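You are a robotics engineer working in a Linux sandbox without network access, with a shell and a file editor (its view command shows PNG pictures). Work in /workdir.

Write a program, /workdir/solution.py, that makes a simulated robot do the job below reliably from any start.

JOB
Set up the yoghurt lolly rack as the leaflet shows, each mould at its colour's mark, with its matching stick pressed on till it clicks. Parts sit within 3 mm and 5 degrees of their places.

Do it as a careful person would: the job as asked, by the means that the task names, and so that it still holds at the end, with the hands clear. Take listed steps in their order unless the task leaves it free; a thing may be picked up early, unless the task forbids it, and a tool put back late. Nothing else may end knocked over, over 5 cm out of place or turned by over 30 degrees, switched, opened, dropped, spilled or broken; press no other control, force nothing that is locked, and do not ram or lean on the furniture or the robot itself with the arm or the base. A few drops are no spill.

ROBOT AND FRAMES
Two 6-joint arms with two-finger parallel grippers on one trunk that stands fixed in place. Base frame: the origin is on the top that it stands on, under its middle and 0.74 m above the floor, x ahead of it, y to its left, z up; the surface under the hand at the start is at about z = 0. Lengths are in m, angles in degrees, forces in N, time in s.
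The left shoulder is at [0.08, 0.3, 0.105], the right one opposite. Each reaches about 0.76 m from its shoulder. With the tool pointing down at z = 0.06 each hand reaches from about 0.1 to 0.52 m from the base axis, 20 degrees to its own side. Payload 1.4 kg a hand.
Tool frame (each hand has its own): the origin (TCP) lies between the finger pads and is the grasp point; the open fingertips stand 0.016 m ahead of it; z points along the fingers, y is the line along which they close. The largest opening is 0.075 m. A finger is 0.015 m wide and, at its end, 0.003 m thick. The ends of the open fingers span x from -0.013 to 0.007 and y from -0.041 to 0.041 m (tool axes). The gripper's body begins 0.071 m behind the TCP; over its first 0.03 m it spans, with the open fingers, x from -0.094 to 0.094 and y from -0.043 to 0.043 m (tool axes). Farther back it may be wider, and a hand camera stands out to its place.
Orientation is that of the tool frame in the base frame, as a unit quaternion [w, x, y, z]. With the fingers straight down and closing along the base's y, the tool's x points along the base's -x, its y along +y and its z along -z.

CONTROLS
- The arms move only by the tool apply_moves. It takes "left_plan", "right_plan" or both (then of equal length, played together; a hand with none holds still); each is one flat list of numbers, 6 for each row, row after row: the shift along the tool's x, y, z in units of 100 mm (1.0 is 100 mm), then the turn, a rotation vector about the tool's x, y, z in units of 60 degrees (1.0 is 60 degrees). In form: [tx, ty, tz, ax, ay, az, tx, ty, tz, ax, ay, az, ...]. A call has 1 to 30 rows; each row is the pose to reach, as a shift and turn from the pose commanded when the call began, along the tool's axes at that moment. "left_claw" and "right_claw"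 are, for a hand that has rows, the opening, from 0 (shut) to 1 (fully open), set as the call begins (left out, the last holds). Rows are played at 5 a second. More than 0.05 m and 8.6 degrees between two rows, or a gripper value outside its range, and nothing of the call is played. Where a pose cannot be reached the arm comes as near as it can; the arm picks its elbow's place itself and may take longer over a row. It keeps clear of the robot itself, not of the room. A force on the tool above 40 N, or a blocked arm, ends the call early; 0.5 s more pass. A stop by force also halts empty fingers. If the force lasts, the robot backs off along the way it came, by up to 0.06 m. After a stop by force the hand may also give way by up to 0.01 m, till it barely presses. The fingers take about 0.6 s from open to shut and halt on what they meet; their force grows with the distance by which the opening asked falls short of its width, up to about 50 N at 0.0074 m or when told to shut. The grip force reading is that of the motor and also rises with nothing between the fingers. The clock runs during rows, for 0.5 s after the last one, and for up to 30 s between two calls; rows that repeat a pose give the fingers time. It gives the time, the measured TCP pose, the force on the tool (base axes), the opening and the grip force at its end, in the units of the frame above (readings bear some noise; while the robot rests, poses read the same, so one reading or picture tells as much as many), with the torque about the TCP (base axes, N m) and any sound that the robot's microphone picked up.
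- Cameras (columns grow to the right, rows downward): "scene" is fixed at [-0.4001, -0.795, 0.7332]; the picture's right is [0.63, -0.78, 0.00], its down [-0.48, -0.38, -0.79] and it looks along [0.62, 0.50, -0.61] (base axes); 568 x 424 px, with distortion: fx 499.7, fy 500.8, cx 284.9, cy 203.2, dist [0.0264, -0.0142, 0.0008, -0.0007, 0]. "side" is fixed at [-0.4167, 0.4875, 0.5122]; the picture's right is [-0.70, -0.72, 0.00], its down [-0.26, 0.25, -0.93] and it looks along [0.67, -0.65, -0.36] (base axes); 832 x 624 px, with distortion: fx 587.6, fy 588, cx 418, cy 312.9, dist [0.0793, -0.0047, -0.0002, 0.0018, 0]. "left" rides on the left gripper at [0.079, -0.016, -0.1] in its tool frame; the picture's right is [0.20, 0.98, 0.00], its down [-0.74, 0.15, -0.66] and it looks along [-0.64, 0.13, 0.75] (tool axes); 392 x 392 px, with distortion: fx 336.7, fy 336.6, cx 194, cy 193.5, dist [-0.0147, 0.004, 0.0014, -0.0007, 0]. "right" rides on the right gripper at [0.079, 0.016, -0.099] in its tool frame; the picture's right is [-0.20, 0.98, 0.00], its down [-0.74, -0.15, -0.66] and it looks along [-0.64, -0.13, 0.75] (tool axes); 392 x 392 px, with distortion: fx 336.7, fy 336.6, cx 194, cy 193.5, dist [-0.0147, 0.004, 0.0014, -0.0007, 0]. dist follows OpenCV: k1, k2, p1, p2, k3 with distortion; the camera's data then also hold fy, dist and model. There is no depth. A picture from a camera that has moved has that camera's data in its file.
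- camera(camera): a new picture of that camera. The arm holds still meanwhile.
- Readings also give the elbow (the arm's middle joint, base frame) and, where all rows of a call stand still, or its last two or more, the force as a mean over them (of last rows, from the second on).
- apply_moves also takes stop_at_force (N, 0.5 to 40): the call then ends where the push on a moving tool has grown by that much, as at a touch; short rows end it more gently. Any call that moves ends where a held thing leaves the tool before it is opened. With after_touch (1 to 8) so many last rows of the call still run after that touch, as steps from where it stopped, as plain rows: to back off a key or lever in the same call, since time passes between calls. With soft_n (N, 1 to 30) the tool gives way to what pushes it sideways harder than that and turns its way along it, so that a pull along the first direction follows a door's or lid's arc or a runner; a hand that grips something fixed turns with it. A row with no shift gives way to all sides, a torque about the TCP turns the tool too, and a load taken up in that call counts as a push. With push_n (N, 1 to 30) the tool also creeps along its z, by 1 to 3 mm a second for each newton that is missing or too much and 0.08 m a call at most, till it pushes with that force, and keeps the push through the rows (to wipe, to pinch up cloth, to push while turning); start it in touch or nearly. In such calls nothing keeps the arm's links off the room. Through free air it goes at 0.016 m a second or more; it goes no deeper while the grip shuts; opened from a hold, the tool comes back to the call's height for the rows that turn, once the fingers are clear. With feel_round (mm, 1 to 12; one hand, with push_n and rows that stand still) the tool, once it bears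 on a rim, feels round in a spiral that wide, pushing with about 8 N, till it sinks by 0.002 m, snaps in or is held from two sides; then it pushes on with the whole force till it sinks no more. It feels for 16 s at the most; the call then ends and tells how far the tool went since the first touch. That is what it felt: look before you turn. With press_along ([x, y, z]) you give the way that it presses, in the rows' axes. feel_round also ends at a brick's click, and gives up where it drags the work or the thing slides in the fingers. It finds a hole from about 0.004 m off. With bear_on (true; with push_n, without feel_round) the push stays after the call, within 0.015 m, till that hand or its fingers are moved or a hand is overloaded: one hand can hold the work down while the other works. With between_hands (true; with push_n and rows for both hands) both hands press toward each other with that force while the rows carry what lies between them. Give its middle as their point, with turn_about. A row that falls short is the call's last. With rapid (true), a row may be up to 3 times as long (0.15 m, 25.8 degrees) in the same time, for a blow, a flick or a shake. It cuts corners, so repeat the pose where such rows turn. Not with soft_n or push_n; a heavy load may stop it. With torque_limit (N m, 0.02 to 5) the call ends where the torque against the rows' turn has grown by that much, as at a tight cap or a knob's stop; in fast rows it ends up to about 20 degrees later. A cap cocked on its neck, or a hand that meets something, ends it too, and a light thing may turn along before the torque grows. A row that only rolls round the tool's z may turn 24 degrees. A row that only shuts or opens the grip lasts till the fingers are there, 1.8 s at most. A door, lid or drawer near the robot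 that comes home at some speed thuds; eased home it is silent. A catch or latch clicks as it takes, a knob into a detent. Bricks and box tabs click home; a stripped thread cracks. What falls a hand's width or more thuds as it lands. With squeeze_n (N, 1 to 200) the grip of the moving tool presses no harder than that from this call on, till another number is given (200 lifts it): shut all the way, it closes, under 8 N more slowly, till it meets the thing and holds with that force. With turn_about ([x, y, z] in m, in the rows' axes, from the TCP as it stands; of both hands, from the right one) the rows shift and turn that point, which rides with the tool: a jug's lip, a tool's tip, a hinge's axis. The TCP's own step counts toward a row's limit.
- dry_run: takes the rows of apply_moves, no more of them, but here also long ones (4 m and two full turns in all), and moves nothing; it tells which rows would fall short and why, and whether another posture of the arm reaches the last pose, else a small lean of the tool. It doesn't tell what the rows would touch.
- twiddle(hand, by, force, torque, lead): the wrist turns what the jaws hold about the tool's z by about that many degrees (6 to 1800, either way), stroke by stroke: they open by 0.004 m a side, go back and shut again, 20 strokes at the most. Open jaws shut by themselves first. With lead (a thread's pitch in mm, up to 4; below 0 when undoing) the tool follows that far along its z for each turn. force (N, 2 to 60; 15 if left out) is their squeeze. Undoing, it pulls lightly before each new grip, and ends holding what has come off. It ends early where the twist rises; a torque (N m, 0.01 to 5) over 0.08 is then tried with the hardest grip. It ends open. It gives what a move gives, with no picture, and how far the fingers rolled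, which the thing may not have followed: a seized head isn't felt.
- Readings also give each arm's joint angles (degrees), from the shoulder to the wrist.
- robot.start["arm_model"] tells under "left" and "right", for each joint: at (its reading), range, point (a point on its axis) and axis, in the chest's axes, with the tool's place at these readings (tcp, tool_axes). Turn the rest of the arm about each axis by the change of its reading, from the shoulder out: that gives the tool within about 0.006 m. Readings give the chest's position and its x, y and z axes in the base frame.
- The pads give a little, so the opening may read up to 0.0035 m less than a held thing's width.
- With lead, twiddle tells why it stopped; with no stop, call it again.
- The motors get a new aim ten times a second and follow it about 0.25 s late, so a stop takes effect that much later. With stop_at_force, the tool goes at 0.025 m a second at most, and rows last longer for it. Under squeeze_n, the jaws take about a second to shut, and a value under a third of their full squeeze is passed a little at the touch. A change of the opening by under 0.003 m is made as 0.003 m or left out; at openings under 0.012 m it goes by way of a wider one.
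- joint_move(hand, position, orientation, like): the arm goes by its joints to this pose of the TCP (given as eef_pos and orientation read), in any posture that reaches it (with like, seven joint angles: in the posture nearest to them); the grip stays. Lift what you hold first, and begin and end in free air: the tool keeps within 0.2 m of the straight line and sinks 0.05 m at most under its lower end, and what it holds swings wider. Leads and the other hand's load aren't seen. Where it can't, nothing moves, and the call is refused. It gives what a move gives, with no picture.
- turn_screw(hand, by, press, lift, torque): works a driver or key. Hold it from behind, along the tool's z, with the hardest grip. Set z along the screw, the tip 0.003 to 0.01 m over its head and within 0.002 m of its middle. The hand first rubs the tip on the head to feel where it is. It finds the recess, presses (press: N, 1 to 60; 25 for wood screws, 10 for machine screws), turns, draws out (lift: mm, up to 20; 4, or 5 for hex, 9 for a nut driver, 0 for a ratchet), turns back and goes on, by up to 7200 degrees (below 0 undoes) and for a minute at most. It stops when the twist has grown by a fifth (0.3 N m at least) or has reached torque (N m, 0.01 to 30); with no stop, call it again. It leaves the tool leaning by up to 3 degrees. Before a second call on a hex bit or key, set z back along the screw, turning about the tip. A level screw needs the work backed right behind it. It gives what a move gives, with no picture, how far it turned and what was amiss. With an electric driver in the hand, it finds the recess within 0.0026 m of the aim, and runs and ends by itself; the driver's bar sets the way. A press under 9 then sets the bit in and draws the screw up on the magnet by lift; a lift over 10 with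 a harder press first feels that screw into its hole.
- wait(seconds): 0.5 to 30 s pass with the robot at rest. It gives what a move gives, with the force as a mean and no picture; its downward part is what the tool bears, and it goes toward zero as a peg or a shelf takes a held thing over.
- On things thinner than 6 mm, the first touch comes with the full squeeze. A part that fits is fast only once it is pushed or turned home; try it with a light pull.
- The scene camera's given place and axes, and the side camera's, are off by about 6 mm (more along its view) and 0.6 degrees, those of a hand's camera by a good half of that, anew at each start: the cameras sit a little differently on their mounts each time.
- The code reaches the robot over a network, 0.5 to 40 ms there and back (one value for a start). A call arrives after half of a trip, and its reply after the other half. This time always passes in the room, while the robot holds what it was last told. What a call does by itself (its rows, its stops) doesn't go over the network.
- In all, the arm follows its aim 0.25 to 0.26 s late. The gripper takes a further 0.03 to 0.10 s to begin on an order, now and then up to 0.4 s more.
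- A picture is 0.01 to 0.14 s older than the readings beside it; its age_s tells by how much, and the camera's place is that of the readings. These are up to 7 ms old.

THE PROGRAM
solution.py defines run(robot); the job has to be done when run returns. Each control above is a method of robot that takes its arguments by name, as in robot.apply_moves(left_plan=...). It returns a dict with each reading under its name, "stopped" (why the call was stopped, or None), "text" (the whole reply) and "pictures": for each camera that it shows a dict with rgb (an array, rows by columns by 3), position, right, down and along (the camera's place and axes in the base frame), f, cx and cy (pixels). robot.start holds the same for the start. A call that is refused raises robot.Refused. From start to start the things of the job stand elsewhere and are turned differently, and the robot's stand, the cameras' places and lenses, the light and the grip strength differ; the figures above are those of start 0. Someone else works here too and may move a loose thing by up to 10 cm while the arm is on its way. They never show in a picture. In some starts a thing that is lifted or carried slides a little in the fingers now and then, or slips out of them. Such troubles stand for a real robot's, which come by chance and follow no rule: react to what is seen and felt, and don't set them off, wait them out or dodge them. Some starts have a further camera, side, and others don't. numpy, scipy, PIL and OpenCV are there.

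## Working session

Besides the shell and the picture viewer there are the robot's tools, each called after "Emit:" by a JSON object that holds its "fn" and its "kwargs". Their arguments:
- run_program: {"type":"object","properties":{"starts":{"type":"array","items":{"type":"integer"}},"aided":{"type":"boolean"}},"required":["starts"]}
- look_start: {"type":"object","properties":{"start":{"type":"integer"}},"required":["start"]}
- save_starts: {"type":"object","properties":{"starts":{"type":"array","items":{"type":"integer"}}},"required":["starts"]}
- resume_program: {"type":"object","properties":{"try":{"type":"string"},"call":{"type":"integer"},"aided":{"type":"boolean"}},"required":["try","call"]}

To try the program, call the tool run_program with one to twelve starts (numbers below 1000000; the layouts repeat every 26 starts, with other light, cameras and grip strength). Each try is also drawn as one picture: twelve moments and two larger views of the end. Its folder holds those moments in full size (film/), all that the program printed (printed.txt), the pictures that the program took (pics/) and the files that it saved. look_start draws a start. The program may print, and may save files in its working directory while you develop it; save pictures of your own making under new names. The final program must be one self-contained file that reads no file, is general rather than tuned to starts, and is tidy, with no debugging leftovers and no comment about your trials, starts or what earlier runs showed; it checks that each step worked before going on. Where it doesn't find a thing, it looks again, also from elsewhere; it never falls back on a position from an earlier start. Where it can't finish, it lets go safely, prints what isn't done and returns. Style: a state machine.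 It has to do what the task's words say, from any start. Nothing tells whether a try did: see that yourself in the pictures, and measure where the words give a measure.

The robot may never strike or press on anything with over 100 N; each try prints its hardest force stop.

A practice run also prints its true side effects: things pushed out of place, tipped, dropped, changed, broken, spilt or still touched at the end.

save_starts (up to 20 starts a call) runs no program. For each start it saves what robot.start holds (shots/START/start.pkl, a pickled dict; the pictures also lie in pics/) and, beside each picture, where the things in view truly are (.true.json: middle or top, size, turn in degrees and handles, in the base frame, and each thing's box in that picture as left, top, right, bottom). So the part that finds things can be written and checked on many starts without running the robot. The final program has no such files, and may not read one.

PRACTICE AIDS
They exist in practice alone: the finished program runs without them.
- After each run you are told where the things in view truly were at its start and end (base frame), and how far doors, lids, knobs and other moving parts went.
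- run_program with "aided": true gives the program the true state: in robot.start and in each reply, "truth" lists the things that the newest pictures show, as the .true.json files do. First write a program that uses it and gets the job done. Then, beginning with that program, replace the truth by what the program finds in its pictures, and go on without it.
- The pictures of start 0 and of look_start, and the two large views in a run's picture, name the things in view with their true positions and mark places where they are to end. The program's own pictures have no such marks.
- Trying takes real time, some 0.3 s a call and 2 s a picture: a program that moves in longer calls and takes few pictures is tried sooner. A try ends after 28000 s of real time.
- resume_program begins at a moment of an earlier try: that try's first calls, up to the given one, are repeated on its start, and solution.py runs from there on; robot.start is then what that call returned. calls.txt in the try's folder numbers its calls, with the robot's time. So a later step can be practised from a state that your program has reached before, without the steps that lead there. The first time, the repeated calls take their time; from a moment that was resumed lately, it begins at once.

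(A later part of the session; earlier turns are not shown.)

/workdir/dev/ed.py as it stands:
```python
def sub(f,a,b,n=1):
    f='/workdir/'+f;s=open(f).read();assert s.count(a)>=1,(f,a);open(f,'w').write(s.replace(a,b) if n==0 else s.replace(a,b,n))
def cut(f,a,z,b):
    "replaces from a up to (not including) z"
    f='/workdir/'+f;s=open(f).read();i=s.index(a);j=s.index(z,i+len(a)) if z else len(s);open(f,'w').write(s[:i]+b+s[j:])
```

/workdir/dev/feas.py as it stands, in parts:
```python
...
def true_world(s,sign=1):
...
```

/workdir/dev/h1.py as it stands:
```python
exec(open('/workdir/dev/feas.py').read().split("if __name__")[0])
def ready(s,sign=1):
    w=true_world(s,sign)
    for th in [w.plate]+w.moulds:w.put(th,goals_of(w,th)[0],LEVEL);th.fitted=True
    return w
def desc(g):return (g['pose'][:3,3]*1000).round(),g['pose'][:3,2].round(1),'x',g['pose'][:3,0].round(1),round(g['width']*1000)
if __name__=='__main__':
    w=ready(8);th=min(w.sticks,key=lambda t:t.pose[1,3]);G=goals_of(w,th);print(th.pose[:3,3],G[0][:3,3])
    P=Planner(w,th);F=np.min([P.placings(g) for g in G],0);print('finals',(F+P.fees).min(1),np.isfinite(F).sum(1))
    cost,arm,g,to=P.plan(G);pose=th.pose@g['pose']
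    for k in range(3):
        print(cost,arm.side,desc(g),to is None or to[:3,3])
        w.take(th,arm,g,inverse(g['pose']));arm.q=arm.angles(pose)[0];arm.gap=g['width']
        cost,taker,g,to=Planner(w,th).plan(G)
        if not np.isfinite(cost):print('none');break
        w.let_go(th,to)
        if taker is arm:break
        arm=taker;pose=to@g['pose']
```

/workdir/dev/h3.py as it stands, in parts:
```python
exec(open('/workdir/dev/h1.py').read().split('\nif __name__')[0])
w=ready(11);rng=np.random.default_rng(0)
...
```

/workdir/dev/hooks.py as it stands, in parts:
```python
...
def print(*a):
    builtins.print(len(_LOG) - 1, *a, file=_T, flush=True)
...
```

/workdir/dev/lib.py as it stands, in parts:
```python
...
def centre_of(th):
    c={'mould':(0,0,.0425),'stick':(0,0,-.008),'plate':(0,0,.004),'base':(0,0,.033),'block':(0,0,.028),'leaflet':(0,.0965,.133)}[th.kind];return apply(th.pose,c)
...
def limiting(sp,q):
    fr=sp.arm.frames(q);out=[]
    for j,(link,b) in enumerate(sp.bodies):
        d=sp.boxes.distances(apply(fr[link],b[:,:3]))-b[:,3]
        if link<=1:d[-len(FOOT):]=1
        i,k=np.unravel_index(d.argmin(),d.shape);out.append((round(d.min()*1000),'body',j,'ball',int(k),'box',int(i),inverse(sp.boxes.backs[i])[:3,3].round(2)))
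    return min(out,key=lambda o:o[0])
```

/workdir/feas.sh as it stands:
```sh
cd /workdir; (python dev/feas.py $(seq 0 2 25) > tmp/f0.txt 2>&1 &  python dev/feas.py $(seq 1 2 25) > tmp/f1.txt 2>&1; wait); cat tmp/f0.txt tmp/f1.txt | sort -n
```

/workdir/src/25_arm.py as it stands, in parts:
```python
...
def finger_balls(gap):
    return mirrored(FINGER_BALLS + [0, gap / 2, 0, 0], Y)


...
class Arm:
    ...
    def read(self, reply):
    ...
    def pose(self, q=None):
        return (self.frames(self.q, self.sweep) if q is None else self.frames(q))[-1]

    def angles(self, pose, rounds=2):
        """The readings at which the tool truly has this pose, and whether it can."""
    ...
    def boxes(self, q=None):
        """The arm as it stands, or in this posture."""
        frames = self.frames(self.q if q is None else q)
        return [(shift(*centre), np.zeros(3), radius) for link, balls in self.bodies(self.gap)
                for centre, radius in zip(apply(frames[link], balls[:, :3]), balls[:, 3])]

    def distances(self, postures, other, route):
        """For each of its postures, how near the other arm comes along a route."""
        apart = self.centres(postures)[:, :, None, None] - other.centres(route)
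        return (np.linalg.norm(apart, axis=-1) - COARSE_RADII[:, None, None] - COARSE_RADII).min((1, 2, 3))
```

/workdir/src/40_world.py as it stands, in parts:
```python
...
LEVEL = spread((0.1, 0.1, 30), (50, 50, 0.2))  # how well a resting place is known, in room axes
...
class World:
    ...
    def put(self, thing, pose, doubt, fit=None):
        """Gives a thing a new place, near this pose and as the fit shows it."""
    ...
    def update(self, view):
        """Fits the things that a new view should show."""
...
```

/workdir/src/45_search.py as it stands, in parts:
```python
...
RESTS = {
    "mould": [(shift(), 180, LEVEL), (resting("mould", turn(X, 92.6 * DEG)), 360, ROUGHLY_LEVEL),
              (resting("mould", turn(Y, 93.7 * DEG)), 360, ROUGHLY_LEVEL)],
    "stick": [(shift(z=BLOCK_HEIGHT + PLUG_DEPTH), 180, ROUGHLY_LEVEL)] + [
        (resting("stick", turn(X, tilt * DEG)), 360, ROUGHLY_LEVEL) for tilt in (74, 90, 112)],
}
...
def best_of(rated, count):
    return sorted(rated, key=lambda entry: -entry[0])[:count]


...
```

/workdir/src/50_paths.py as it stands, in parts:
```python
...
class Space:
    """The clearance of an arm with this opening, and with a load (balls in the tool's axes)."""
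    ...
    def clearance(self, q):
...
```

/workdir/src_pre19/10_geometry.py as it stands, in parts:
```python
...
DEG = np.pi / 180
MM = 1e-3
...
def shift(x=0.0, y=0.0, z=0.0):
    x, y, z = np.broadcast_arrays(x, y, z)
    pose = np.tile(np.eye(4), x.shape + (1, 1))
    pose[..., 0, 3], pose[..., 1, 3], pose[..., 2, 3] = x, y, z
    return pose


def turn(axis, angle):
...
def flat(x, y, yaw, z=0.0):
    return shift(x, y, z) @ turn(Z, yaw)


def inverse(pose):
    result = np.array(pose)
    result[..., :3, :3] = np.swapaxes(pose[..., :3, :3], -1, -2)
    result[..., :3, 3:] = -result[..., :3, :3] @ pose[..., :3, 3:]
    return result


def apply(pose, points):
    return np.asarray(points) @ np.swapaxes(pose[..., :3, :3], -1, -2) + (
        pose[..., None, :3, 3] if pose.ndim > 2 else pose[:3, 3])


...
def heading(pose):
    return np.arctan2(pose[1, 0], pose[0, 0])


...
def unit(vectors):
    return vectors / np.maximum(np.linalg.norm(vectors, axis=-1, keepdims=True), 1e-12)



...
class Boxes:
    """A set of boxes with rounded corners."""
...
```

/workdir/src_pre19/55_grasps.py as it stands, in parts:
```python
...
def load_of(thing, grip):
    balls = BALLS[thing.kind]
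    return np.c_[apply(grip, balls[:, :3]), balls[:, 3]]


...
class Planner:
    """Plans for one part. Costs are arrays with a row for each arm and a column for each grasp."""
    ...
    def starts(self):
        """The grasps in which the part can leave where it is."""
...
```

```bash
cd /workdir && sh b.sh 2>&1 | tail -15; cat dev/feas.py; cat dev/lib.py; ls runs | tail -15; ls shots | head -40; cat src/45_search.py
```

```text
unused local pose in merit
unused local rough in merit
unused local heights in plate
unused local least in guesses
unused local rank in small
unused local patch in small
unused local hand in in_hand
unused local rolled in in_hand
unused local patch in in_hand
unused local pose in lowest
unused local at in hover
unused local blockers in look_at
unused globals ['SLOT', 'UPRIGHT', '_', '_JOB', 'os']
unused members []
unknown self attrs []
exec(open('/workdir/dev/lib.py').read())
def true_world(s,sign=1):
    w=World(start_of(s));T=true_things(s);ms=list(w.moulds);ss=list(w.sticks);rng=np.random.default_rng(s+100*sign+1000);rng.shuffle(ms);rng.shuffle(ss)
    for t in T:
        n=t['name'];x,y,z=t['centre']
        th={'rack base':w.base,'slotted plate':w.plate,'stick block':w.block,'leaflet':w.leaflet,'plate rest':w.rest}.get(n) or (ms if n=='lolly mould' else ss).pop()
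        p=true_pose(t)
        if p is None:p=flat(x,y,t['yaw']*DEG+(sign<0)*np.pi)@resting(th.kind,turn(X,(t['tilt'] if th.kind=='stick' else 92.6)*DEG))
        w.put(th,p,LEVEL)
    if not w.rest.place:w.put(w.rest,shift(z=-.014)@w.plate.pose,LEVEL)
    return w
def goals_of(w,th):
    if th.kind=='plate':
        g=w.base.pose@shift(z=PLATE_ON_POSTS);return [g if g[:3,0]@w.leaflet.pose[:3,0]>0 else g@HALF_TURN]
    k=COLOURS.index(th.colour);g=w.plate.pose@shift((k-2)*PITCH,0,POCKET_FLOOR-PLATE_ON_POSTS+(MOULD_HEIGHT if th.kind=='stick' else 0));return [g,g@HALF_TURN]
if __name__=='__main__':
  for s in map(int,sys.argv[1:]):
    w=true_world(s);out=[];t0=time.time()
    for group in([w.plate],w.moulds,w.sticks):
        todo=list(group);fails=0;n={}
        if group is w.sticks:todo.sort(key=lambda t:(t.pose[2,2]>.9))
        while todo and fails<len(todo):
            th=todo[0];G=goals_of(w,th);origin=th.pose
            cost,arm,g,to=Planner(w,th).plan(G);n[th]=n.get(th,0)+1
            if not np.isfinite(cost) or n[th]>4:todo.append(todo.pop(0));fails+=1;continue
            sk=difference(shift(),g['skew'])[1]/DEG
            o=f"{th.kind[0]}{'' if th.pose[2,2]>.9 else '_'}{cost:.0f}"+(f'[{sk:.0f}]' if sk>0 else '');fails=0;pose=th.pose@g['pose']
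            for k in range(5):
                o+=arm.side[0].upper();w.take(th,arm,g,inverse(g['pose']));arm.q=arm.angles(pose)[0];arm.gap=g['width']
                cost,taker,g,to=Planner(w,th).plan(G)
                if not np.isfinite(cost):o+='!';to=origin
                w.let_go(th,to)
                if taker is arm or not np.isfinite(cost):break
                arm=taker;pose=to@g['pose']
            home=any(np.allclose(to,x) for x in G);lean=np.arccos(np.clip(-g['pose'][2,2],-1,1))/DEG
            out.append(o+(('/%d'%lean if lean>25 else '') if home else '>'))
            if home:todo.pop(0);th.fitted=True
        for th in todo:
            out+=[f'FAIL({th.kind} {th.pose[:3,3].round(2)} up{th.pose[2,2]:.1f})']
    print(s,'%.0fs'%(time.time()-t0),' '.join(o for o in out if not(len(o)==3 and o[1] in '012')),flush=True)
import os;os.environ["OPENBLAS_NUM_THREADS"]="1"
import glob,sys,pickle,json,time
sys.path.insert(0,'/workdir/dev')
for _f in sorted(glob.glob('/workdir/src/*.py')):exec(compile(open(_f).read(),_f,'exec'))
from mont import mont
from truth import things as true_things
np.set_printoptions(precision=3,suppress=True,linewidth=170)
U=np.array([1/DEG]*3+[1000]*3)
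def start_of(s):return pickle.load(open(f'/workdir/shots/{s}/start.pkl','rb'))
def bgr(view,k=2,gain=1.3):return cv2.resize(np.clip(view.image[...,::-1]*gain,0,255).astype(np.uint8),None,fx=k,fy=k,interpolation=cv2.INTER_CUBIC)
def dots(im,uv,k=2,col=(0,255,0),r=1):
    for u in np.clip(uv,-999,2999):cv2.circle(im,tuple(np.round((u+.5)*k-.5).astype(int).tolist()),r,col,-1)
def fproj(c,P):
    Xc=apply(inverse(camera_pose(c)),P);z=np.maximum(Xc[:,2],1e-3);x=Xc[:,0]/z;y=Xc[:,1]/z
    k1,k2,p1,p2,k3=c['dist'];r=np.minimum(x*x+y*y,1.5);g=1+k1*r+k2*r*r
    return np.c_[c['f']*x*g+c['cx'],c['fy']*y*g+c['cy']],z
def boxedges(im,c,boxes,k,col):
    for pose,h,r in boxes:
        V=np.array(list(itertools.product((-1,1),repeat=3)))*(np.minimum(h,1)+r)
        for i in range(8):
            for b in(1,2,4):
                if not i&b:
                    uv,z=fproj(c,apply(pose,np.linspace(V[i],V[i|b],10)))
                    if (z>.05).all():cv2.polylines(im,[np.round(np.clip(uv,-3000,3000)*k).astype(np.int32)],False,col,1,cv2.LINE_AA)
def true_pose(t):
    n=t['name'];yaw=t['yaw']*DEG;x,y,z=t['centre']
    if n=='leaflet':return flat(x,y,yaw)@shift(y=-.0965)
    if n=='slotted plate':return flat(x,y,yaw,z-.004)
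    if n=='lolly mould' and t['tilt']<20:return flat(x,y,yaw,z-.0425)
    if n=='lolly stick' and t['tilt']<20:return flat(x,y,yaw,z+.0075)
    if n in('lolly mould','lolly stick'):return None
    return flat(x,y,yaw)
def replay(run):
    "yields (reply with readings, side, picture)"
    last=None
    for tag,r in pickle.load(open(f'/workdir/runs/{run}/log.pkl','rb')):
        if tag[0]!='pic':last=r
        elif tag[1] in('left','right') and last:yield last,tag[1],r['pictures'][tag[1]]
NAMES={'plate':'slotted plate','base':'rack base','block':'stick block','leaflet':'leaflet','mould':'lolly mould','stick':'lolly stick'}
def centre_of(th):
    c={'mould':(0,0,.0425),'stick':(0,0,-.008),'plate':(0,0,.004),'base':(0,0,.033),'block':(0,0,.028),'leaflet':(0,.0965,.133)}[th.kind];return apply(th.pose,c)
def compare(w,T):
    "errors of the located things against truth, after removing the common shift"
    out=[];pairs=[]
    for th in w.things:
        if th.kind=='rest':continue
        if not th.place:out.append(f'{th.name}:MISSING');continue
        c=centre_of(th);t=min([t for t in T if t['name']==NAMES[th.kind]],key=lambda t:np.linalg.norm(c-t['centre']));pairs.append((th,c,t))
    if not pairs:return ' '.join(out)
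    A=np.array([np.r_[c[:2],1] for _,c,_ in pairs]);B=np.array([t['centre'][:2] for _,_,t in pairs]);k=np.linalg.norm(A[:,:2]-B,axis=1)<.04
    M=cv2.estimateAffinePartial2D(A[k,:2],B[k],method=cv2.LMEDS)[0] if k.sum()>2 else np.eye(3)[:2]
    for (th,c,t),a,b in zip(pairs,A,B):
        e=np.r_[M@a-b,c[2]-t['centre'][2]]*1000;yaw=(heading(th.pose)/DEG+np.degrees(np.arctan2(M[1,0],M[0,0]))-t['yaw']+90)%180-90;tilt=np.degrees(np.arccos(th.pose[2,2]))-t['tilt']
        if np.linalg.norm(e)>4 or abs(yaw)>5 or abs(tilt)>6:out.append(f"{th.name}:{e.round(0)} yaw{yaw:.0f} tilt{tilt:.0f}/{t['tilt']}")
    return f'shift {np.median(A[:,:2]-B,0).round(3)} scale {np.hypot(*M[0,:2]):.3f} '+' '.join(out)
def load_log(run):
    L=pickle.load(open(f'/workdir/runs/{run}/log.pkl','rb'))
    for n,k,r in L[1:]:
        for p in r['pictures'].values():p['rgb']=cv2.imdecode(p['rgb'],1)
    return L
def views_of(run,w=None):
    L=load_log(run);w=w or World(L[0][2]);V=[]
    for n,k,r in L[1:]:
        if n=='camera':
            a=w.arms[k['camera']=='right'];V.append(w.add_view(r['pictures'][a.side],a))
        else:
            for a in w.arms:
                if a.side+'_plan' in k:a.read(r)
    return w,V
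def overlay(w,v,k=1.0):
    im=bgr(v,k)
    for th in w.things:
        if (th.place or th.holder) and th.model:
            Z=inverse(v.pose)@th.pose
            if apply(Z,th.model.corners)[:,2].max()>.05:
                P=apply(Z,th.model.trace(v,Z)[0]);P=P[P[:,2]>.03];dots(im,v.project(P),k,(0,255,0) if any(p is th.place for p,_,_ in v.sightings) else(0,0,255),0)
    return im
def load_snaps(run):return {s['call']:s for s in pickle.load(open(f'/workdir/runs/{run}/snap.pkl','rb'))}
def raw_log(run):return pickle.load(open(f'/workdir/runs/{run}/log.pkl','rb'))
def picture_at(L,i):
    (side,p),=L[i][2]['pictures'].items();return side,{**p,'rgb':cv2.imdecode(p['rgb'],1) if p['rgb'].ndim<3 else p['rgb']}
def world_at(L,s):
    "a world like the snapshot's, and the snapshot's view"
    w=World(L[0][2]);side,p=picture_at(L,s['call']);arm=w.arms[side=='right']
    for a,e,q in zip(w.arms,s['errors'],s['q']):a.set_errors(e);a.q=q
    for t in w.things:
        d=s['things'].get(t.name)
        if d and d['held']:w.take(t,arm,GRASPS[t.kind][0],d['grip'])
        elif d:w.put(t,d['pose'],spread(.3,.5));t.misses=3*d['lost'];t.fitted=d['fitted']
    w.covariance[:110,:110]*=1e-4;arm.gap=s['gap'];v=View(p,arm,w.other(arm).boxes());v.pose=s['camera'];v.cover_gripper();w.mask_wood(v);return w,v
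def show(run,calls,cols=4,k=1.0,out='a'):
    L=raw_log(run);S=load_snaps(run);ims=[]
    calls=[c for c in calls if c in S]
    for c in calls:
        s=S[c];w,v=world_at(L,s);im=bgr(v,k,1.15);y=32
        for f in s['fits']:
            dots(im,f['pixels'].astype(float),k,(0,255,0) if f['good'] else(0,0,255),1 if k>1.2 else 0)
            if s['things'][f['name']]['held'] or not f['good']:cv2.putText(im,'%s n%d s%.2f !%.1f'%(f['name'],f['count'],f['share'],f['surprise']),(2,y),0,.4,(255,0,255),1);y+=13
        ims.append(im)
    cv2.imwrite(f'/workdir/tmp/{out}.png',mont(ims,cols,calls))
def rebuild(run,call):
    "world at the last snapshot before this call, with the arms as at this call"
    L=raw_log(run);S=load_snaps(run);c=max(k for k in S if k<=call);w,v=world_at(L,S[c])
    for i in range(1,call+1):
        n,k,r=L[i]
        for a in w.arms:
            if n=='apply_moves' and a.side+'_plan' in k:a.read(r)
    return w
def limiting(sp,q):
    fr=sp.arm.frames(q);out=[]
    for j,(link,b) in enumerate(sp.bodies):
        d=sp.boxes.distances(apply(fr[link],b[:,:3]))-b[:,3]
        if link<=1:d[-len(FOOT):]=1
        i,k=np.unravel_index(d.argmin(),d.shape);out.append((round(d.min()*1000),'body',j,'ball',int(k),'box',int(i),inverse(sp.boxes.backs[i])[:3,3].round(2)))
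    return min(out,key=lambda o:o[0])
016_start7
016_start9
017_start11
018_start0
018_start10
018_start12
018_start13
018_start14
018_start16
018_start18
018_start21
018_start25
018_start3
018_start5
018_start8
0
1
10
11
12
13
14
15
16
17
18
19
2
20
21
22
23
24
25
26
27
28
29
3
30
31
4
5
6
7
8
9


# --------------------------------------------------------------------------
# Finding things whose place is unknown: rough guesses, then fits in all views.
# --------------------------------------------------------------------------

def resting(kind, rotation, support=0.0):
    """A part turned this way with its lowest point on a support, its middle over the origin."""
    corners = apply(rotation, np.vstack(PIECES[kind]))
    x, y, _ = (corners.max(0) + corners.min(0)) / 2
    return shift(-x, -y, support - corners[:, 2].min()) @ rotation


# How a part may rest: its pose, the span of headings that differ, and how surely it does so.
RESTS = {
    "mould": [(shift(), 180, LEVEL), (resting("mould", turn(X, 92.6 * DEG)), 360, ROUGHLY_LEVEL),
              (resting("mould", turn(Y, 93.7 * DEG)), 360, ROUGHLY_LEVEL)],
    "stick": [(shift(z=BLOCK_HEIGHT + PLUG_DEPTH), 180, ROUGHLY_LEVEL)] + [
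        (resting("stick", turn(X, tilt * DEG)), 360, ROUGHLY_LEVEL) for tilt in (74, 90, 112)],
}
TUMBLES = [turn(X, tilt * DEG) @ turn(Z, roll * DEG) for tilt in range(12, 180, 22) for roll in (0, 45, 90, 135)]
TUMBLED = spread(12, 12)


def blobs(mask, least):
    count, labels, stats, centres = cv2.connectedComponentsWithStats(mask.astype(np.uint8))
    order = sorted(range(1, count), key=lambda index: -stats[index, 4])[:8]
    return [(labels == index, centres[index]) for index in order if stats[index, 4] >= least]


def colour_mask(view, colour):
    return (view.features[CHANNELS[colour]] > 0.5) & ~view.covered


def plate_guesses(view, height):
    """Poses of the plate that put its colour marks on patches of their colours."""
    marks = [(index - 2, view.on_level(centre, height + PLATE_THICKNESS))
             for index, colour in enumerate(COLOURS) for _, centre in blobs(colour_mask(view, colour), 20)]
    guesses = []
    for (i, first), (j, second) in itertools.combinations(marks, 2):
        if i < j and abs(np.linalg.norm(second - first) / ((j - i) * PITCH) - 1) < 0.25:
            x, y, _ = (first + second) / 2
            pose = flat(x, y, np.arctan2(*(second - first)[1::-1]), height) @ shift(-(i + j) / 2 * PITCH, -0.0216)
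            support = {k for k, point in marks
                       if np.linalg.norm(apply(pose, (k * PITCH, 0.0216, PLATE_THICKNESS)) - point) < 0.016}
            guesses.append((len(support) + (j - i) / 10, pose))
    return distinct([pose for _, pose in best_of(guesses, len(guesses))], 3)


def distinct(poses, count):
    chosen = []
    for pose in poses:
        if all(np.any(np.greater(difference(pose, other), (0.025, 0.3))) for other in chosen):
            chosen.append(pose)
            if len(chosen) == count:
                break
    return chosen


def probes(kind):
    """Pairs of points of which the first is stronger than the second in the thing's channel."""
    if kind == "base":
        pairs = [((x, 0, 12), other) for x in (-96, -32, 32, 96)
                 for other in ((x - 32, 0, 10), (x + 32, 0, 10), (x, 33, 7), (x, -33, 7))]
        return np.array(pairs) * MM, "dark"
    length, width = (150, 190) if kind == "block" else (420, 297)
    edge = edge_loop(length, width, 0, (0, 0, 0), "wood", spacing=(length + width) / 9)
    pairs = edge[:, None, :3] + edge[:, None, 3:6] * [[-0.012], [0.012]]
    if kind == "block":
        return np.vstack([pairs, pairs + [0, 0, BLOCK_HEIGHT]]), "wood"
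    return apply(SHEET, pairs), "light"


def sweep_guesses(kind, views, spots, headings, known):
    """The poses on the table at which the views together agree best with the thing's probes."""
    pairs, channel = probes(kind)
    scores = np.zeros((len(headings), len(spots)), np.float32)
    for view in views:
        back = inverse(view.pose)
        seen = apply(back, np.c_[spots, np.zeros(len(spots))]).astype(np.float32)
        near = (np.abs(view.project(seen) - view.centre) < 0.8 * view.size).all(1) & (seen[:, 2] > 0.05)
        if not near.any():
            continue
        hidden = view.covered | (shadow(view, shift(), known) > 0)
        feature = np.where(hidden, np.nan, view.features[CHANNELS[channel]])
        camera = np.c_[np.diag(view.focal), view.centre]
        camera = np.r_[camera, [(0, 0, 1)]].astype(np.float32)
        for row, angle in zip(scores, headings):
            offsets = (apply(turn(Z, angle), pairs.reshape(-1, 3)) @ back[:3, :3].T).astype(np.float32)
            x, y, depth = (camera @ seen[near].T)[..., None] + (camera @ offsets.T)[:, None]
            depth = np.maximum(depth, np.float32(0.01))
            values = cv2.remap(feature, x / depth, y / depth, cv2.INTER_NEAREST, borderValue=np.nan)
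            steps = cv2.patchNaNs(values[:, ::2] - values[:, 1::2], 0)
            row[near] += np.clip(steps, -0.8, 0.8).sum(1)
    best = np.unravel_index(np.argsort(-scores, axis=None)[:400], scores.shape)
    return distinct([flat(*spots[spot], headings[angle]) for angle, spot in zip(*best)], 4)


def grid(frame, xs, ys, step):
    x, y = np.meshgrid(np.arange(*xs, step), np.arange(*ys, step))
    return apply(frame, np.c_[x.ravel(), y.ravel(), 0 * x.ravel()])[:, :2]


class Patch:
    """A patch of a part's colour in a view, against which outlines are matched."""

    def __init__(self, view, mask, centre, depth):
        self.view, self.centre = view, centre
        half = 0.075 / depth * view.focal[0]
        self.corner, self.scale = centre - half, 28 / half
        warp = np.c_[np.eye(2) * self.scale, (0.5 - self.corner) * self.scale - 0.5]
        self.target, self.shown = (cv2.warpAffine(pixels.astype(np.float32), warp, (56, 56))
                                   for pixels in (mask, ~view.covered))
        self.middle = centroid(self.target)

    def draw(self, pieces, pose):
        return shadow(self.view, pose, pieces, self.corner, self.scale, self.target.shape) * self.shown

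    def overlap(self, drawn):
        return np.minimum(drawn, self.target).sum() / max(np.maximum(drawn, self.target).sum(), 1)

    def match(self, pieces, pose):
        """Slides a pose on its level till the outline lies on the patch; returns the overlap and the pose."""
        pixel, middle = self.centre, apply(pose, np.vstack(pieces)).mean(0)
        for _ in range(3):
            moved = shift(*(self.view.on_level(pixel, middle[Z]) - middle)) @ pose
            drawn = self.draw(pieces, moved)
            miss = self.middle - centroid(drawn)
            if not drawn.any() or np.abs(miss).max() < 0.7:
                break
            pixel = pixel + miss / self.scale
        return self.overlap(drawn), moved

    def resting_guesses(self, kind):
        """For each way in which a part may rest, the best poses with their overlap and doubt."""
        for rest, span, doubt in RESTS[kind]:
            pieces = PIECES[kind][::3] if rest[Z, Z] > 0.9 else PIECES[kind]
            matches = [self.match(pieces, turn(Z, angle * DEG) @ rest) for angle in range(0, span, 15)]
            yield from ((*match, doubt) for match in best_of(matches, 2))

    def tumbled_guesses(self, kind, height):
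        """The best poses of a part that is turned any way, with its middle at this height."""
        lowered = shift(z=-np.vstack(PIECES[kind])[:, Z].mean())
        matches = [self.match(PIECES[kind], flat(0, 0, angle * DEG, height) @ tumble @ lowered)
                   for tumble in TUMBLES for angle in range(0, 360, 20)]
        return [(*match, TUMBLED) for match in best_of(matches, 8)]


def centroid(mask):
    moments = cv2.moments(mask)
    return np.array([moments["m10"], moments["m01"]]) / max(moments["m00"], 1e-6)


def best_of(rated, count):
    return sorted(rated, key=lambda entry: -entry[0])[:count]


class Finder:
    """Searches a set of views, all taken since anything was last moved."""

    def __init__(self, world, views):
        self.world, self.views = world, views[-PICTURES_KEPT:]

    def merit(self, thing, pose, doubt, source=None):
        """Refines a guess; returns how well the views bear it out, and the best fit."""
        rough = doubt if doubt is TUMBLED else np.minimum(doubt, spread(7, 7))
        fits = [self.world.fit_at(view, thing, pose, rough) for view in ([source] if source else self.views)]
        first = max(fits, key=lambda fit: fit.count * fit.share ** 2)
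        if not first.good(0.5):
            return 0, first
        pose = first.room_pose()
        fits = [first] + [self.world.fit_at(view, thing, pose, np.minimum(doubt, spread(3, 2)))
                          for view in self.views if view is not first.view]
        return sum(min(fit.count, 100) * fit.showing * (fit.share - 0.55) for fit in fits), first

    def accept(self, guesses):
        """Puts a thing at the best of the guesses (thing, pose, doubt, source), if one is good."""
        rated = [(*self.merit(*guess), guess) for guess in guesses]
        merit, fit, guess = max(rated, key=lambda rating: rating[0], default=(0, None, None))
        if merit > 12:
            self.world.put(*guess[:3], fit)
            self.survey([guess[0]])
        return merit > 12

    def survey(self, things):
        """Fits these things in every view, and adjusts."""
        for view in self.views:
            rough = self.world.aim_error(view) > 0.7 * DEG
            if any([self.world.sight(view, thing).good() for thing in things if thing.place]) and rough:
                self.world.adjust(2)
        self.world.adjust(2)

    def plate(self):
        world, plate = self.world, self.world.plate
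        heights = (PLATE_ON_REST, 0, PLATE_ON_POSTS) if world.rest.place else (PLATE_ON_REST,)
        fits = [(world.fit_at(view, plate, pose, np.minimum(LEVEL, spread(3, 3))), height)
                for view in self.views for height in heights for pose in plate_guesses(view, height)]
        fits = [(fit, height) for fit, height in fits if fit.good(0.7) and fit.count > 100]
        if fits:
            best, height = max(fits, key=lambda pair: pair[0].count * pair[0].share ** 3)
            pose = best.room_pose()
            world.put(plate, flat(*pose[:2, 3], heading(pose), height), LEVEL, best)
            self.survey([plate])
            if not world.rest.place:
                world.put(world.rest, shift(z=-height) @ plate.pose, LEVEL)

    def large(self, thing):
        """The base, the block or the leaflet, which stand round the plate."""
        frame = self.world.rest.pose
        if thing.kind == "leaflet":
            spots = grid(frame, (-0.25, 0.25), (0.02, 0.3), 0.01)
            headings = heading(frame) + np.arange(-24, 25, 2) * DEG
        elif thing.kind == "base":
            spots, headings = grid(frame, (-0.3, 0.3), (-0.4, 0.1), 0.008), np.arange(0, 180, 4) * DEG
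        else:
            spots, headings = grid(frame, (-0.7, 0.7), (-0.5, 0.3), 0.012), np.arange(0, 180, 8) * DEG
        others = [other for other in (self.world.plate, self.world.leaflet) if other.place]
        known = [apply(other.pose, other.model.corners) for other in others]
        room = Boxes([part for other in others for part in other.boxes()])
        spots = spots[room.distances(np.c_[spots, np.full(len(spots), 0.015)]).min(0) > 0.035]
        poses = sweep_guesses(thing.kind, self.views, spots, headings, known)
        self.accept([(thing, pose, LEVEL) for pose in poses])

    def recount(self):
        """Makes sure that the base has not been taken to stand one pocket farther along."""
        base = self.world.base
        poses = [base.pose @ shift(step * PITCH) for step in (0, -1, 1)]
        best = np.argmax([self.merit(base, pose, LEVEL)[0] for pose in poses])
        if best:
            self.accept([(base, poses[best], LEVEL)])

    def patches(self, colour):
        """Patches of a colour that are large enough for a part and not yet explained, largest first."""
        world, found = self.world, []
        for view in self.views:
            world.mask_wood(view)
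            explained = cv2.dilate(world.coloured(view, colour), np.ones((7, 7), np.uint8))
            mask = colour_mask(view, colour) & (explained == 0)
            mask = cv2.morphologyEx(mask.astype(np.uint8), cv2.MORPH_CLOSE, np.ones((3, 3), np.uint8))
            for patch, centre in blobs(mask, 60):
                spot = view.on_level(centre, 0.04)
                depth = np.linalg.norm(spot - view.pose[:3, 3])
                area = patch.sum() * depth ** 2 / view.focal.prod()
                if 450e-6 < area < 8000e-6 and world.on_table(spot) and not self.printed(view, patch):
                    rim = cv2.dilate(patch.astype(np.uint8), np.ones((3, 3), np.uint8)).astype(bool) & ~patch
                    whole = view.shows(np.argwhere(rim)[:, ::-1]).mean()
                    found.append((np.sqrt(patch.sum()) * whole ** 4, view, patch, centre, depth))
        return [Patch(*patch[1:]) for patch in best_of(found, 6)]

    def printed(self, view, patch):
        leaflet = self.world.leaflet
        return leaflet.place and shadow(view, leaflet.pose, leaflet.model.pieces)[patch].mean() > 0.95

    def height_of(self, patch, colour):
        """The height at which the other views show the most of this colour on the ray through a patch."""
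        heights, votes = np.arange(0.01, 0.15, 0.004), 0
        points = np.array([patch.view.on_level(patch.centre, height) for height in heights])
        for view in self.views:
            pixels = view.project(apply(inverse(view.pose), points))
            votes = votes + (colour_mask(view, colour)[view.index(pixels)] - 0.3) * view.shows(pixels)
        return heights[votes > votes.max() - 0.1].mean()

    def guesses(self, thing, patch, thorough):
        """Likely poses of a part that shows as this patch, each with its doubt."""
        guesses = list(patch.resting_guesses(thing.kind))
        if thorough and thing.missing:
            guesses += patch.tumbled_guesses(thing.kind, self.height_of(patch, thing.colour))
        least = max(0.45 if thing.missing else 0.6, max(guess[0] for guess in guesses) - 0.15)
        guesses = [guess[1:] for guess in best_of(guesses, 10 if thorough else 4) if guess[0] > least]
        if self.world.support_of(thing).fitted:
            goal = self.world.goals(thing)[0]
            if patch.overlap(patch.draw(PIECES[thing.kind], goal)) > 0.2:
                guesses += [(goal, JUST_PUT), (shift(z=15 * MM) @ goal, PUSHED)]
        return guesses

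    def small(self, colour, thorough=False):
        """The mould and the stick of a colour, if the views do not show them at their places."""
        wanted = [thing for thing in self.world.things if thing.colour == colour and not thing.holder
                  and (thing.missing or not thing.fitted and not any(map(thing.shown_in, self.views)))]
        for rank, patch in enumerate(self.patches(colour) if wanted else ()):
            if self.accept([(thing, *guess, patch.view) for thing in wanted
                            for guess in self.guesses(thing, patch, thorough and rank < 2)]):
                return self.small(colour, thorough)

    def in_hand(self, thing):
        """A part that has turned in the fingers, in the newest view."""
        view, pieces = self.views[-1], PIECES[thing.kind]
        hand = view.pose @ inverse(view.arm.mount)
        twists = np.random.default_rng(0).normal(size=(2400, 6)) * spread(22, (12, 2, 12))
        twists[::2] *= [0.2, 1, 0.2, 1, 0.5, 1]  # most often it has pivoted between the pads
        rolled = abs(view.gap - thing.grasp["width"]) > 6 * MM
        centre = view.project(apply(inverse(view.arm.mount) @ thing.grip, np.vstack(pieces)).mean(0))
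        patch = Patch(view, colour_mask(view, thing.colour), centre, 0.13)
        grips = [from_twist(twist) @ thing.grip @ turn(Z, rolled * (index % 3 - 1) * 80 * DEG)
                 for index, twist in enumerate(twists)]
        grips = [(patch.overlap(patch.draw(pieces, hand @ grip)), grip) for grip in grips]
        fit = max((self.world.fit_held(view, thing, grip, spread(8, 5)) for _, grip in best_of(grips, 10)),
                  key=lambda fit: fit.count * fit.share ** 3)
        if fit.good(0.7) and fit.count >= 60:
            thing.fit, thing.grip, thing.misses = fit, view.arm.mount @ fit.pose, 0

    def everything(self, thorough):
        world = self.world
        if world.plate.missing:
            self.plate()
        if world.rest.place:
            for thing in (world.leaflet, world.base, world.block):
                if thing.missing:
                    self.large(thing)
            for colour in COLOURS:
                self.small(colour, thorough)
```

```bash
cd /workdir && (sh feas.sh > tmp/feas.txt 2>&1 &) ; ls shots/11 shots/11/pics; ls runs/017_start11
```

```text
shots/11:
pics
start.pkl

shots/11/pics:
000_left.json
000_left.png
000_left.true.json
000_right.json
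000_right.png
000_right.true.json
000_scene.json
000_scene.png
000_scene.true.json
000_side.json
000_side.png
000_side.true.json
pics
```

Emit:
{"fn": "look_start", "kwargs": {"start": 11}}

```text
time_s: 0.0
left_eef_pos: [0.307, 0.298, 0.131]
left_orientation: [0.0, -0.002, 1.0, -0.001]
left_contact_force: [-0.6, -0.2, 0.0]
left_ft_torque: [0.02, 0.03, 0.01]
left_finger_gap: 0.075
left_grasp_force: 0.0
left_joint angles: [0.3, 4.1, 0.0, 99.0, 76.9, 89.9, 0.5]
left_elbow: [0.0991, 0.2999, 0.3679]
right_eef_pos: [0.3986, -0.298, 0.1308]
right_orientation: [0.001, 0.001, 1.0, 0.002]
right_contact_force: [-0.3, 0.7, -0.8]
right_ft_torque: [-0.02, 0.01, 0.0]
right_finger_gap: 0.075
right_grasp_force: 0.0
right_joint angles: [0.2, 24.9, 0.0, 72.8, 82.2, 89.8, 0.3]
right_elbow: [0.191, -0.2989, 0.3439]
chest position: [0.0001, 0.0, 0.105]
chest axes: [[1.0, 0.0, 0.0], [0.0, 1.0, 0.0], [0.0, 0.0, 1.0]]
pictures: runs/019_start11/pics/000_scene.png, runs/019_start11/pics/000_right.png, runs/019_start11/pics/000_left.png, runs/019_start11/pics/000_side.png
```

View /workdir/runs/019_start11/pics/000_side.png

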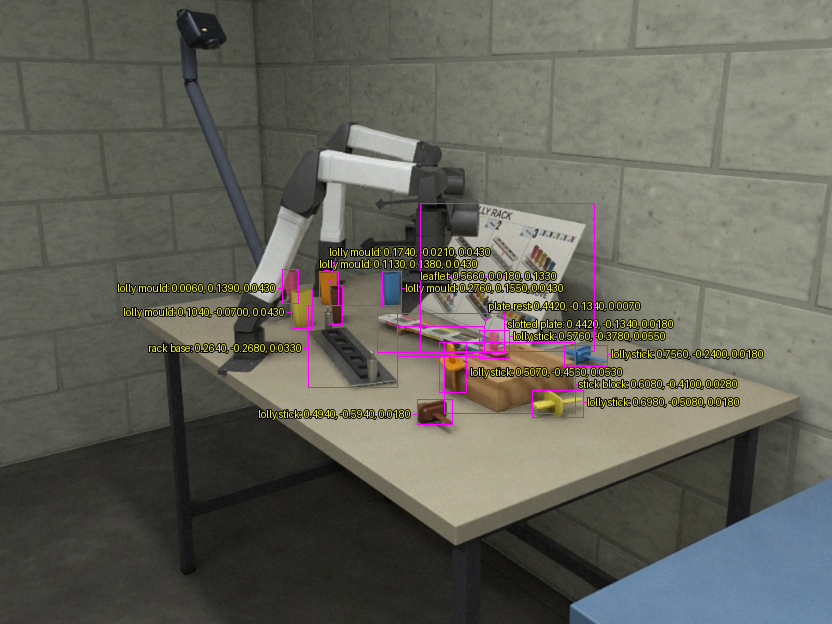

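View /workdir/runs/019_start11/pics/000_scene.png

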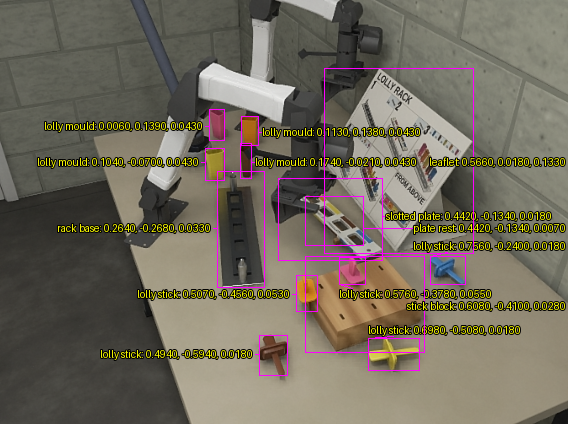

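```bash
cd /workdir && cp -r src src_pre20 && cat > tmp/e1.py <<'EOF'
exec(open('/workdir/dev/ed.py').read())
open('src/57_shoves.py','w').write('''

# --------------------------------------------------------------------------
# Pushing a part that cannot be taken where it is.
# --------------------------------------------------------------------------

RAKE = 18 * MM  # the opening with which the fingers push
SKIM = 6 * MM  # by how much they clear what the part rests on
DIP = 30 * MM  # the straight way down before a stroke


def handiness(world, thing, points):
    """How good these places are for a part: at an easy reach, in the open, and toward the rack."""
    reach = np.min([np.linalg.norm(points[:, :2] - arm.foot[:2, 3], axis=1) for arm in world.arms], 0)
    room = Boxes(world.boxes([thing])).distances(points).min(0)
    to_rack = np.linalg.norm(points - world.base.pose[:3, 3], axis=1)
    return np.minimum(room, 0.11) - np.maximum(np.abs(reach - 0.38), 0.1) - 0.15 * to_rack


def pushes(world, thing):
    """The shifts by which a part can slide without meeting anything, and what each one gains."""
    balls, room = load_of(thing, thing.pose), Boxes(world.boxes([thing]))
    shifts = np.array([apply(turn(Z, angle * DEG), (length * MM, 0, 0))
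                       for angle in range(0, 360, 10) for length in (30, 50, 75, 100)])
    gaps = np.array([[(room.distances(balls[:, :3] + share * step) - balls[:, 3]).min() for step in shifts]
                     for share in np.linspace(0, 1, 5)])
    middle = balls[:, :3].mean(0)
    gains = handiness(world, thing, middle + shifts) - handiness(world, thing, middle[None])
    free = gaps[1:].min(0) > np.minimum(gaps[0] - 1 * MM, 8 * MM)
    return shifts[free], gains[free]


def plan_shove(world, thing, seed, count=6000):
    """The best stroke for a part: the arm, the tool's first pose and last pose, and the part's shift."""
    random, options = np.random.default_rng(seed), []
    balls, fingers = load_of(thing, thing.pose), finger_balls(RAKE)
    middle, floor = balls[:, :3].mean(0), max((balls[:, Z] - balls[:, 3]).min(), 0)
    shifts, gains = pushes(world, thing)
    for arm in world.arms if len(shifts) else ():
        chosen = random.integers(len(shifts), size=count)
        outward = np.arctan2(*(middle[:2] - arm.foot[:2, 3])[::-1])
        leans, rolls, backs = random.uniform((0, -np.pi, 0.02), (75 * DEG, np.pi, 0.075), (count, 3)).T
        tools = turn(Z, random.normal(outward, 25 * DEG, count)) @ turn(Y, np.pi - leans) @ turn(Z, rolls)
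        ways = unit(shifts[chosen])
        tools[:, :3, 3] = middle - backs[:, None] * ways - 14 * MM * tools[:, :3, Z]
        tools[:, Z, 3] += floor + SKIM - (apply(tools, fingers[:, :3])[..., Z] - fingers[:, 3]).min(1)
        strokes = shifts[chosen] + (backs[:, None] - 0.015) * ways
        poses = np.stack([shift(z=up * DIP) @ tools for up in (1, 0.5, 0)]
                         + [shift(*(share * strokes).T) @ tools for share in (0.25, 0.5, 0.75, 1)], 1)
        near = np.flatnonzero(arm.angles(poses, 0)[1].all(1))
        q, possible = arm.angles(poses[near], 1)
        possible = possible.all(1) & (np.abs(q - q[:, :1]).max((1, 2)) < 1.2)
        near, q = near[possible], q[possible]
        room = Space(world, arm, RAKE, but=[thing], alone=True).clearance(q.reshape(-1, 6)).reshape(-1, 7).min(1)
        entry = Space(world, arm, RAKE, alone=True).clearance(q[:, :3].reshape(-1, 6)).reshape(-1, 3).min(1)
        room = np.minimum(room, entry)
        merits = gains[chosen[near]] - 0.1 * backs[near] + 4 * np.minimum(room, SKIM) + random.random(len(near)) / 100
        options += [(merit, arm, poses[index, 2], poses[index, -1], shifts[chosen[index]])
                    for merit, index in zip(merits[room > 3 * MM], near[room > 3 * MM])]
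    return best_of(options, 1)[0][1:] if options else None
''')
EOF
python tmp/e1.py; cat > dev/sh1.py <<'EOF'
exec(open('/workdir/dev/h1.py').read().split('\nif __name__')[0])
def trial(w,th,rng,verbose=True):
    out=[]
    for k in range(6):
        t0=time.time();P=Planner(w,th);st=P.starts().min()
        if np.isfinite(st):out.append('pick %.1f'%st);return k,out
        r=plan_shove(w,th,k)
        if not r:out.append('NONE');return -1,out
        arm,a,b,d=r;f=arm.foot[:2,3]
        out.append('%s r%.3f->%.3f d%s lean%.0f len%.0f (%.0fs)'%(arm.side[0],np.linalg.norm(th.pose[:2,3]-f),np.linalg.norm(th.pose[:2,3]+d[:2]-f),(d[:2]*1000).round(),np.arccos(-a[2,2])/DEG,np.linalg.norm(a[:3,3]-b[:3,3])*1000,time.time()-t0))
        c=centre_of(th);w.put(th,shift(*d*.6)@shift(*c)@turn(Z,rng.normal()*.5)@shift(*-c)@th.pose,LEVEL)
    return -1,out
if __name__=='__main__':
    rng=np.random.default_rng(0)
    w=ready(11);th=min(w.sticks,key=lambda t:np.linalg.norm(t.pose[:2,3]-[.7,-.51]));print(trial(w,th,rng))
    for s,kind,xy in((14,'mould',(.616,-.633)),(3,'stick',(.739,-.505))):
        for yaw in range(0,360,60):
            w=ready(s);th=w.sticks[0] if kind=='stick' else w.moulds[0];th.fitted=False
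            w.put(th,flat(*xy,yaw*DEG)@RESTS[kind][1][0],LEVEL);print(s,yaw,*trial(w,th,rng),flush=True)
EOF
python dev/sh1.py; cat tmp/feas.txt
```

```text
(-1, ['NONE'])
14 0 -1 ['NONE']
14 60 -1 ['NONE']
14 120 -1 ['NONE']
14 180 -1 ['NONE']
14 240 -1 ['NONE']
14 300 -1 ['NONE']
3 0 -1 ['NONE']
3 60 -1 ['NONE']
3 120 -1 ['NONE']
3 180 -1 ['NONE']
3 240 0 ['pick 8.4']
3 300 0 ['pick 3.4']
0 19s s_5RL/42 s_5R> s_2R/29 s_5R> s_2R/29
1 33s m5L> s_4R> s_1L s_5R> s_2R/29 s_7RL/54
2 11s s_3R/54 s_5R> s_2R/29 s_3R/54
3 21s s_5R> s_2R/29 s_5R> s_2R/29 s8[21]R/66 s12[24]RLR s3R/54
4 15s s_3R/72 s_8[13]LR s_1R/48 s5R> s_2L/29 s1R/29
5 10s s_3R/54 s_5R> s_2R/29
6 16s m2L/36 s_4RL s_5R> s_1L/48
7 23s m4R> s_5[5]RL s_4RL s_5R> s_2R/29 s_6R> s_2R/29
8 15s s_3R/54 s_8[5]RL/36 s_8RLR s7RLR
9 15s s_8[7]L> s_2L/29 s_4RL s_3L/59 s5L> s_1L/29
10 31s m_6RL/29 s_4RL s_4R> s_1R/29 s_5RL/29 s_15R> s_10LR
11 17s m2L/36 s_13[33]R> s_2R/29 s_2R/53 s2R/42 FAIL(stick [ 0.69 -0.51  0.02] up0.0)
12 20s m2R/29 m5R> s_4R/48 s_5R> s_2R/29 s_5R> s_2R/29
13 25s s_10[19]R> s_2R/29 s_5R> s_2R/29 s_5R> s_2R/29 s2R/42 s7RLR
14 20s s_4RL s_5R> s_2R/29 s_8RL/54
15 8s m3L s_4RL s_5RL/29
16 18s s_4RL s_6RL s_5R> s_2L/29
17 16s m5R> s_4RL s_5R> s_2R/29 s3R s3R
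18 20s s_4RL s_6R> s_2L/36 s_4RL s5L/29
19 21s m4R> s_5RL s_3R/54 s_5R> s_2R/29 s_6RLR
20 24s s_5R> s_2R/29 s_8RLR s_7RLR
21 18s m2R/36 m4R> s_3R/48 s_5RL s_5RL/29 s8[19]L/59
22 18s m1L/29 m5L> s_4RL s_5R> s_1L/42
23 10s m3R/54 s_5RL/42 s_5R> s_2R/29
24 12s m2R/29 s_4RL/29 s_5RL/48 s_5R> s_2R/29
25 11s m_4LR m2R/36 s_3R/59 s_7[12]R/78 s_5R> s_2R/29 s2R/42
```

```bash
cd /workdir && cat > tmp/d1.py <<'EOF'
exec(open('/workdir/dev/h1.py').read().split('\nif __name__')[0])
src=open('/workdir/src/57_shoves.py').read().replace("        room = np.minimum(room, entry)\n","        print(arm.side,len(shifts),len(near),(room>.003).sum(),(entry>.003).sum(),np.sort(room)[-5:],np.sort(np.minimum(room,entry))[-5:]);D.update(locals())\n        room = np.minimum(room, entry)\n")
D={};exec(src)
w=ready(14);th=w.moulds[0];th.fitted=False
w.put(th,flat(.616,-.633,0)@RESTS['mould'][1][0],LEVEL);plan_shove(w,th,0)
print(D['floor'],D['middle'])
q=D['q'];sp=Space(w,w.arms[1],RAKE,but=[th],alone=True)
for i in range(0,len(q),max(len(q)//10,1)):print(np.arccos(-D['poses'][D['near'][i],2,2,2])/DEG,limiting(sp,q[i,2]))
EOF
python tmp/d1.py
```

```text
left 72 0 0 0 [] []
right 72 1290 0 0 [-0.047 -0.047 -0.046 -0.046 -0.046] [-0.047 -0.047 -0.046 -0.046 -0.046]
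0.000657573399582315 [ 0.616 -0.632  0.016]
57.9881101875095 (-80, 'body', 4, 'ball', 0, 'box', 48, array([ 0.82, -0.19,  0.  ]))
66.27557616115313 (-48, 'body', 5, 'ball', 31, 'box', 48, array([ 0.82, -0.19,  0.  ]))
74.02548541734562 (-73, 'body', 5, 'ball', 43, 'box', 48, array([ 0.82, -0.19,  0.  ]))
44.87166676578219 (-71, 'body', 5, 'ball', 43, 'box', 48, array([ 0.82, -0.19,  0.  ]))
63.028502784663985 (-102, 'body', 5, 'ball', 43, 'box', 48, array([ 0.82, -0.19,  0.  ]))
71.57996293323177 (-69, 'body', 5, 'ball', 30, 'box', 48, array([ 0.82, -0.19,  0.  ]))
63.88523035270821 (-71, 'body', 5, 'ball', 31, 'box', 48, array([ 0.82, -0.19,  0.  ]))
70.81437791076644 (-58, 'body', 5, 'ball', 31, 'box', 48, array([ 0.82, -0.19,  0.  ]))
47.37820840039298 (-71, 'body', 5, 'ball', 31, 'box', 48, array([ 0.82, -0.19,  0.  ]))
66.71970303251231 (-53, 'body', 5, 'ball', 31, 'box', 48, array([ 0.82, -0.19,  0.  ]))
```

```bash
cd /workdir && ls runs/018_start14 runs/018_start14/film; cat > tmp/d2.py <<'EOF'
exec(open('/workdir/dev/h1.py').read().split('\nif __name__')[0])
for s,p in((14,(.616,-.633,0)),(3,(.739,-.505,0)),(11,(.698,-.508,0))):
    w=ready(s);print(s,apply(inverse(w.leaflet.pose),p),heading(w.leaflet.pose)/DEG,heading(w.base.pose)/DEG,heading(w.rest.pose)/DEG)
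for s in range(26):
    w=true_world(s);print(s,'%.0f %.0f %.0f'%(heading(w.leaflet.pose)/DEG,heading(w.base.pose)/DEG,heading(w.rest.pose)/DEG),'max depth %.2f'%max(apply(inverse(w.leaflet.pose),t.pose[:3,3])[1] for t in w.moulds+w.sticks),end=' | ')
EOF
python tmp/d2.py
```

```text
runs/018_start14:
calls.txt
film
film.png
log.pkl
pics
printed.txt
snap.pkl
solution.py
trace.txt

runs/018_start14/film:
00_0s.png
01_37s.png
02_68s.png
03_106s.png
04_136s.png
05_172s.png
06_215s.png
07_267s.png
08_332s.png
09_457s.png
10_567s.png
11_684s.png
14 [0.458 0.224 0.   ] -94.0 -94.0 -90.0
3 [ 0.453 -0.187  0.   ] -42.0 64.0 -46.0
11 [ 0.479 -0.157  0.   ] -48.0 119.0 -38.0
0 -91 -89 -90 max depth -0.04 | 1 -86 -96 -87 max depth -0.13 | 2 -90 -89 -91 max depth -0.05 | 3 -42 64 -46 max depth -0.03 | 4 -92 -93 -92 max depth 0.09 | 5 -90 -87 -82 max depth -0.10 | 6 -91 -96 -96 max depth 0.01 | 7 -90 -84 -86 max depth 0.00 | 8 -87 -88 -92 max depth 0.05 | 9 -94 -90 -90 max depth -0.07 | 10 -94 -90 -89 max depth 0.01 | 11 -48 119 -38 max depth 0.06 | 12 -91 98 -96 max depth 0.05 | 13 -43 -46 -45 max depth -0.02 | 14 -94 -94 -90 max depth -0.02 | 15 -87 -89 -86 max depth 0.05 | 16 -91 -90 -90 max depth 0.02 | 17 -88 -89 -93 max depth 0.01 | 18 -88 -99 -87 max depth 0.03 | 19 -93 -80 -83 max depth -0.01 | 20 -88 -94 -89 max depth -0.08 | 21 -93 80 -88 max depth 0.08 | 22 -87 -100 -89 max depth 0.03 | 23 -88 -89 -96 max depth 0.00 | 24 -92 -93 -90 max depth -0.01 | 25 -45 -45 -43 max depth -0.06 | 
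```

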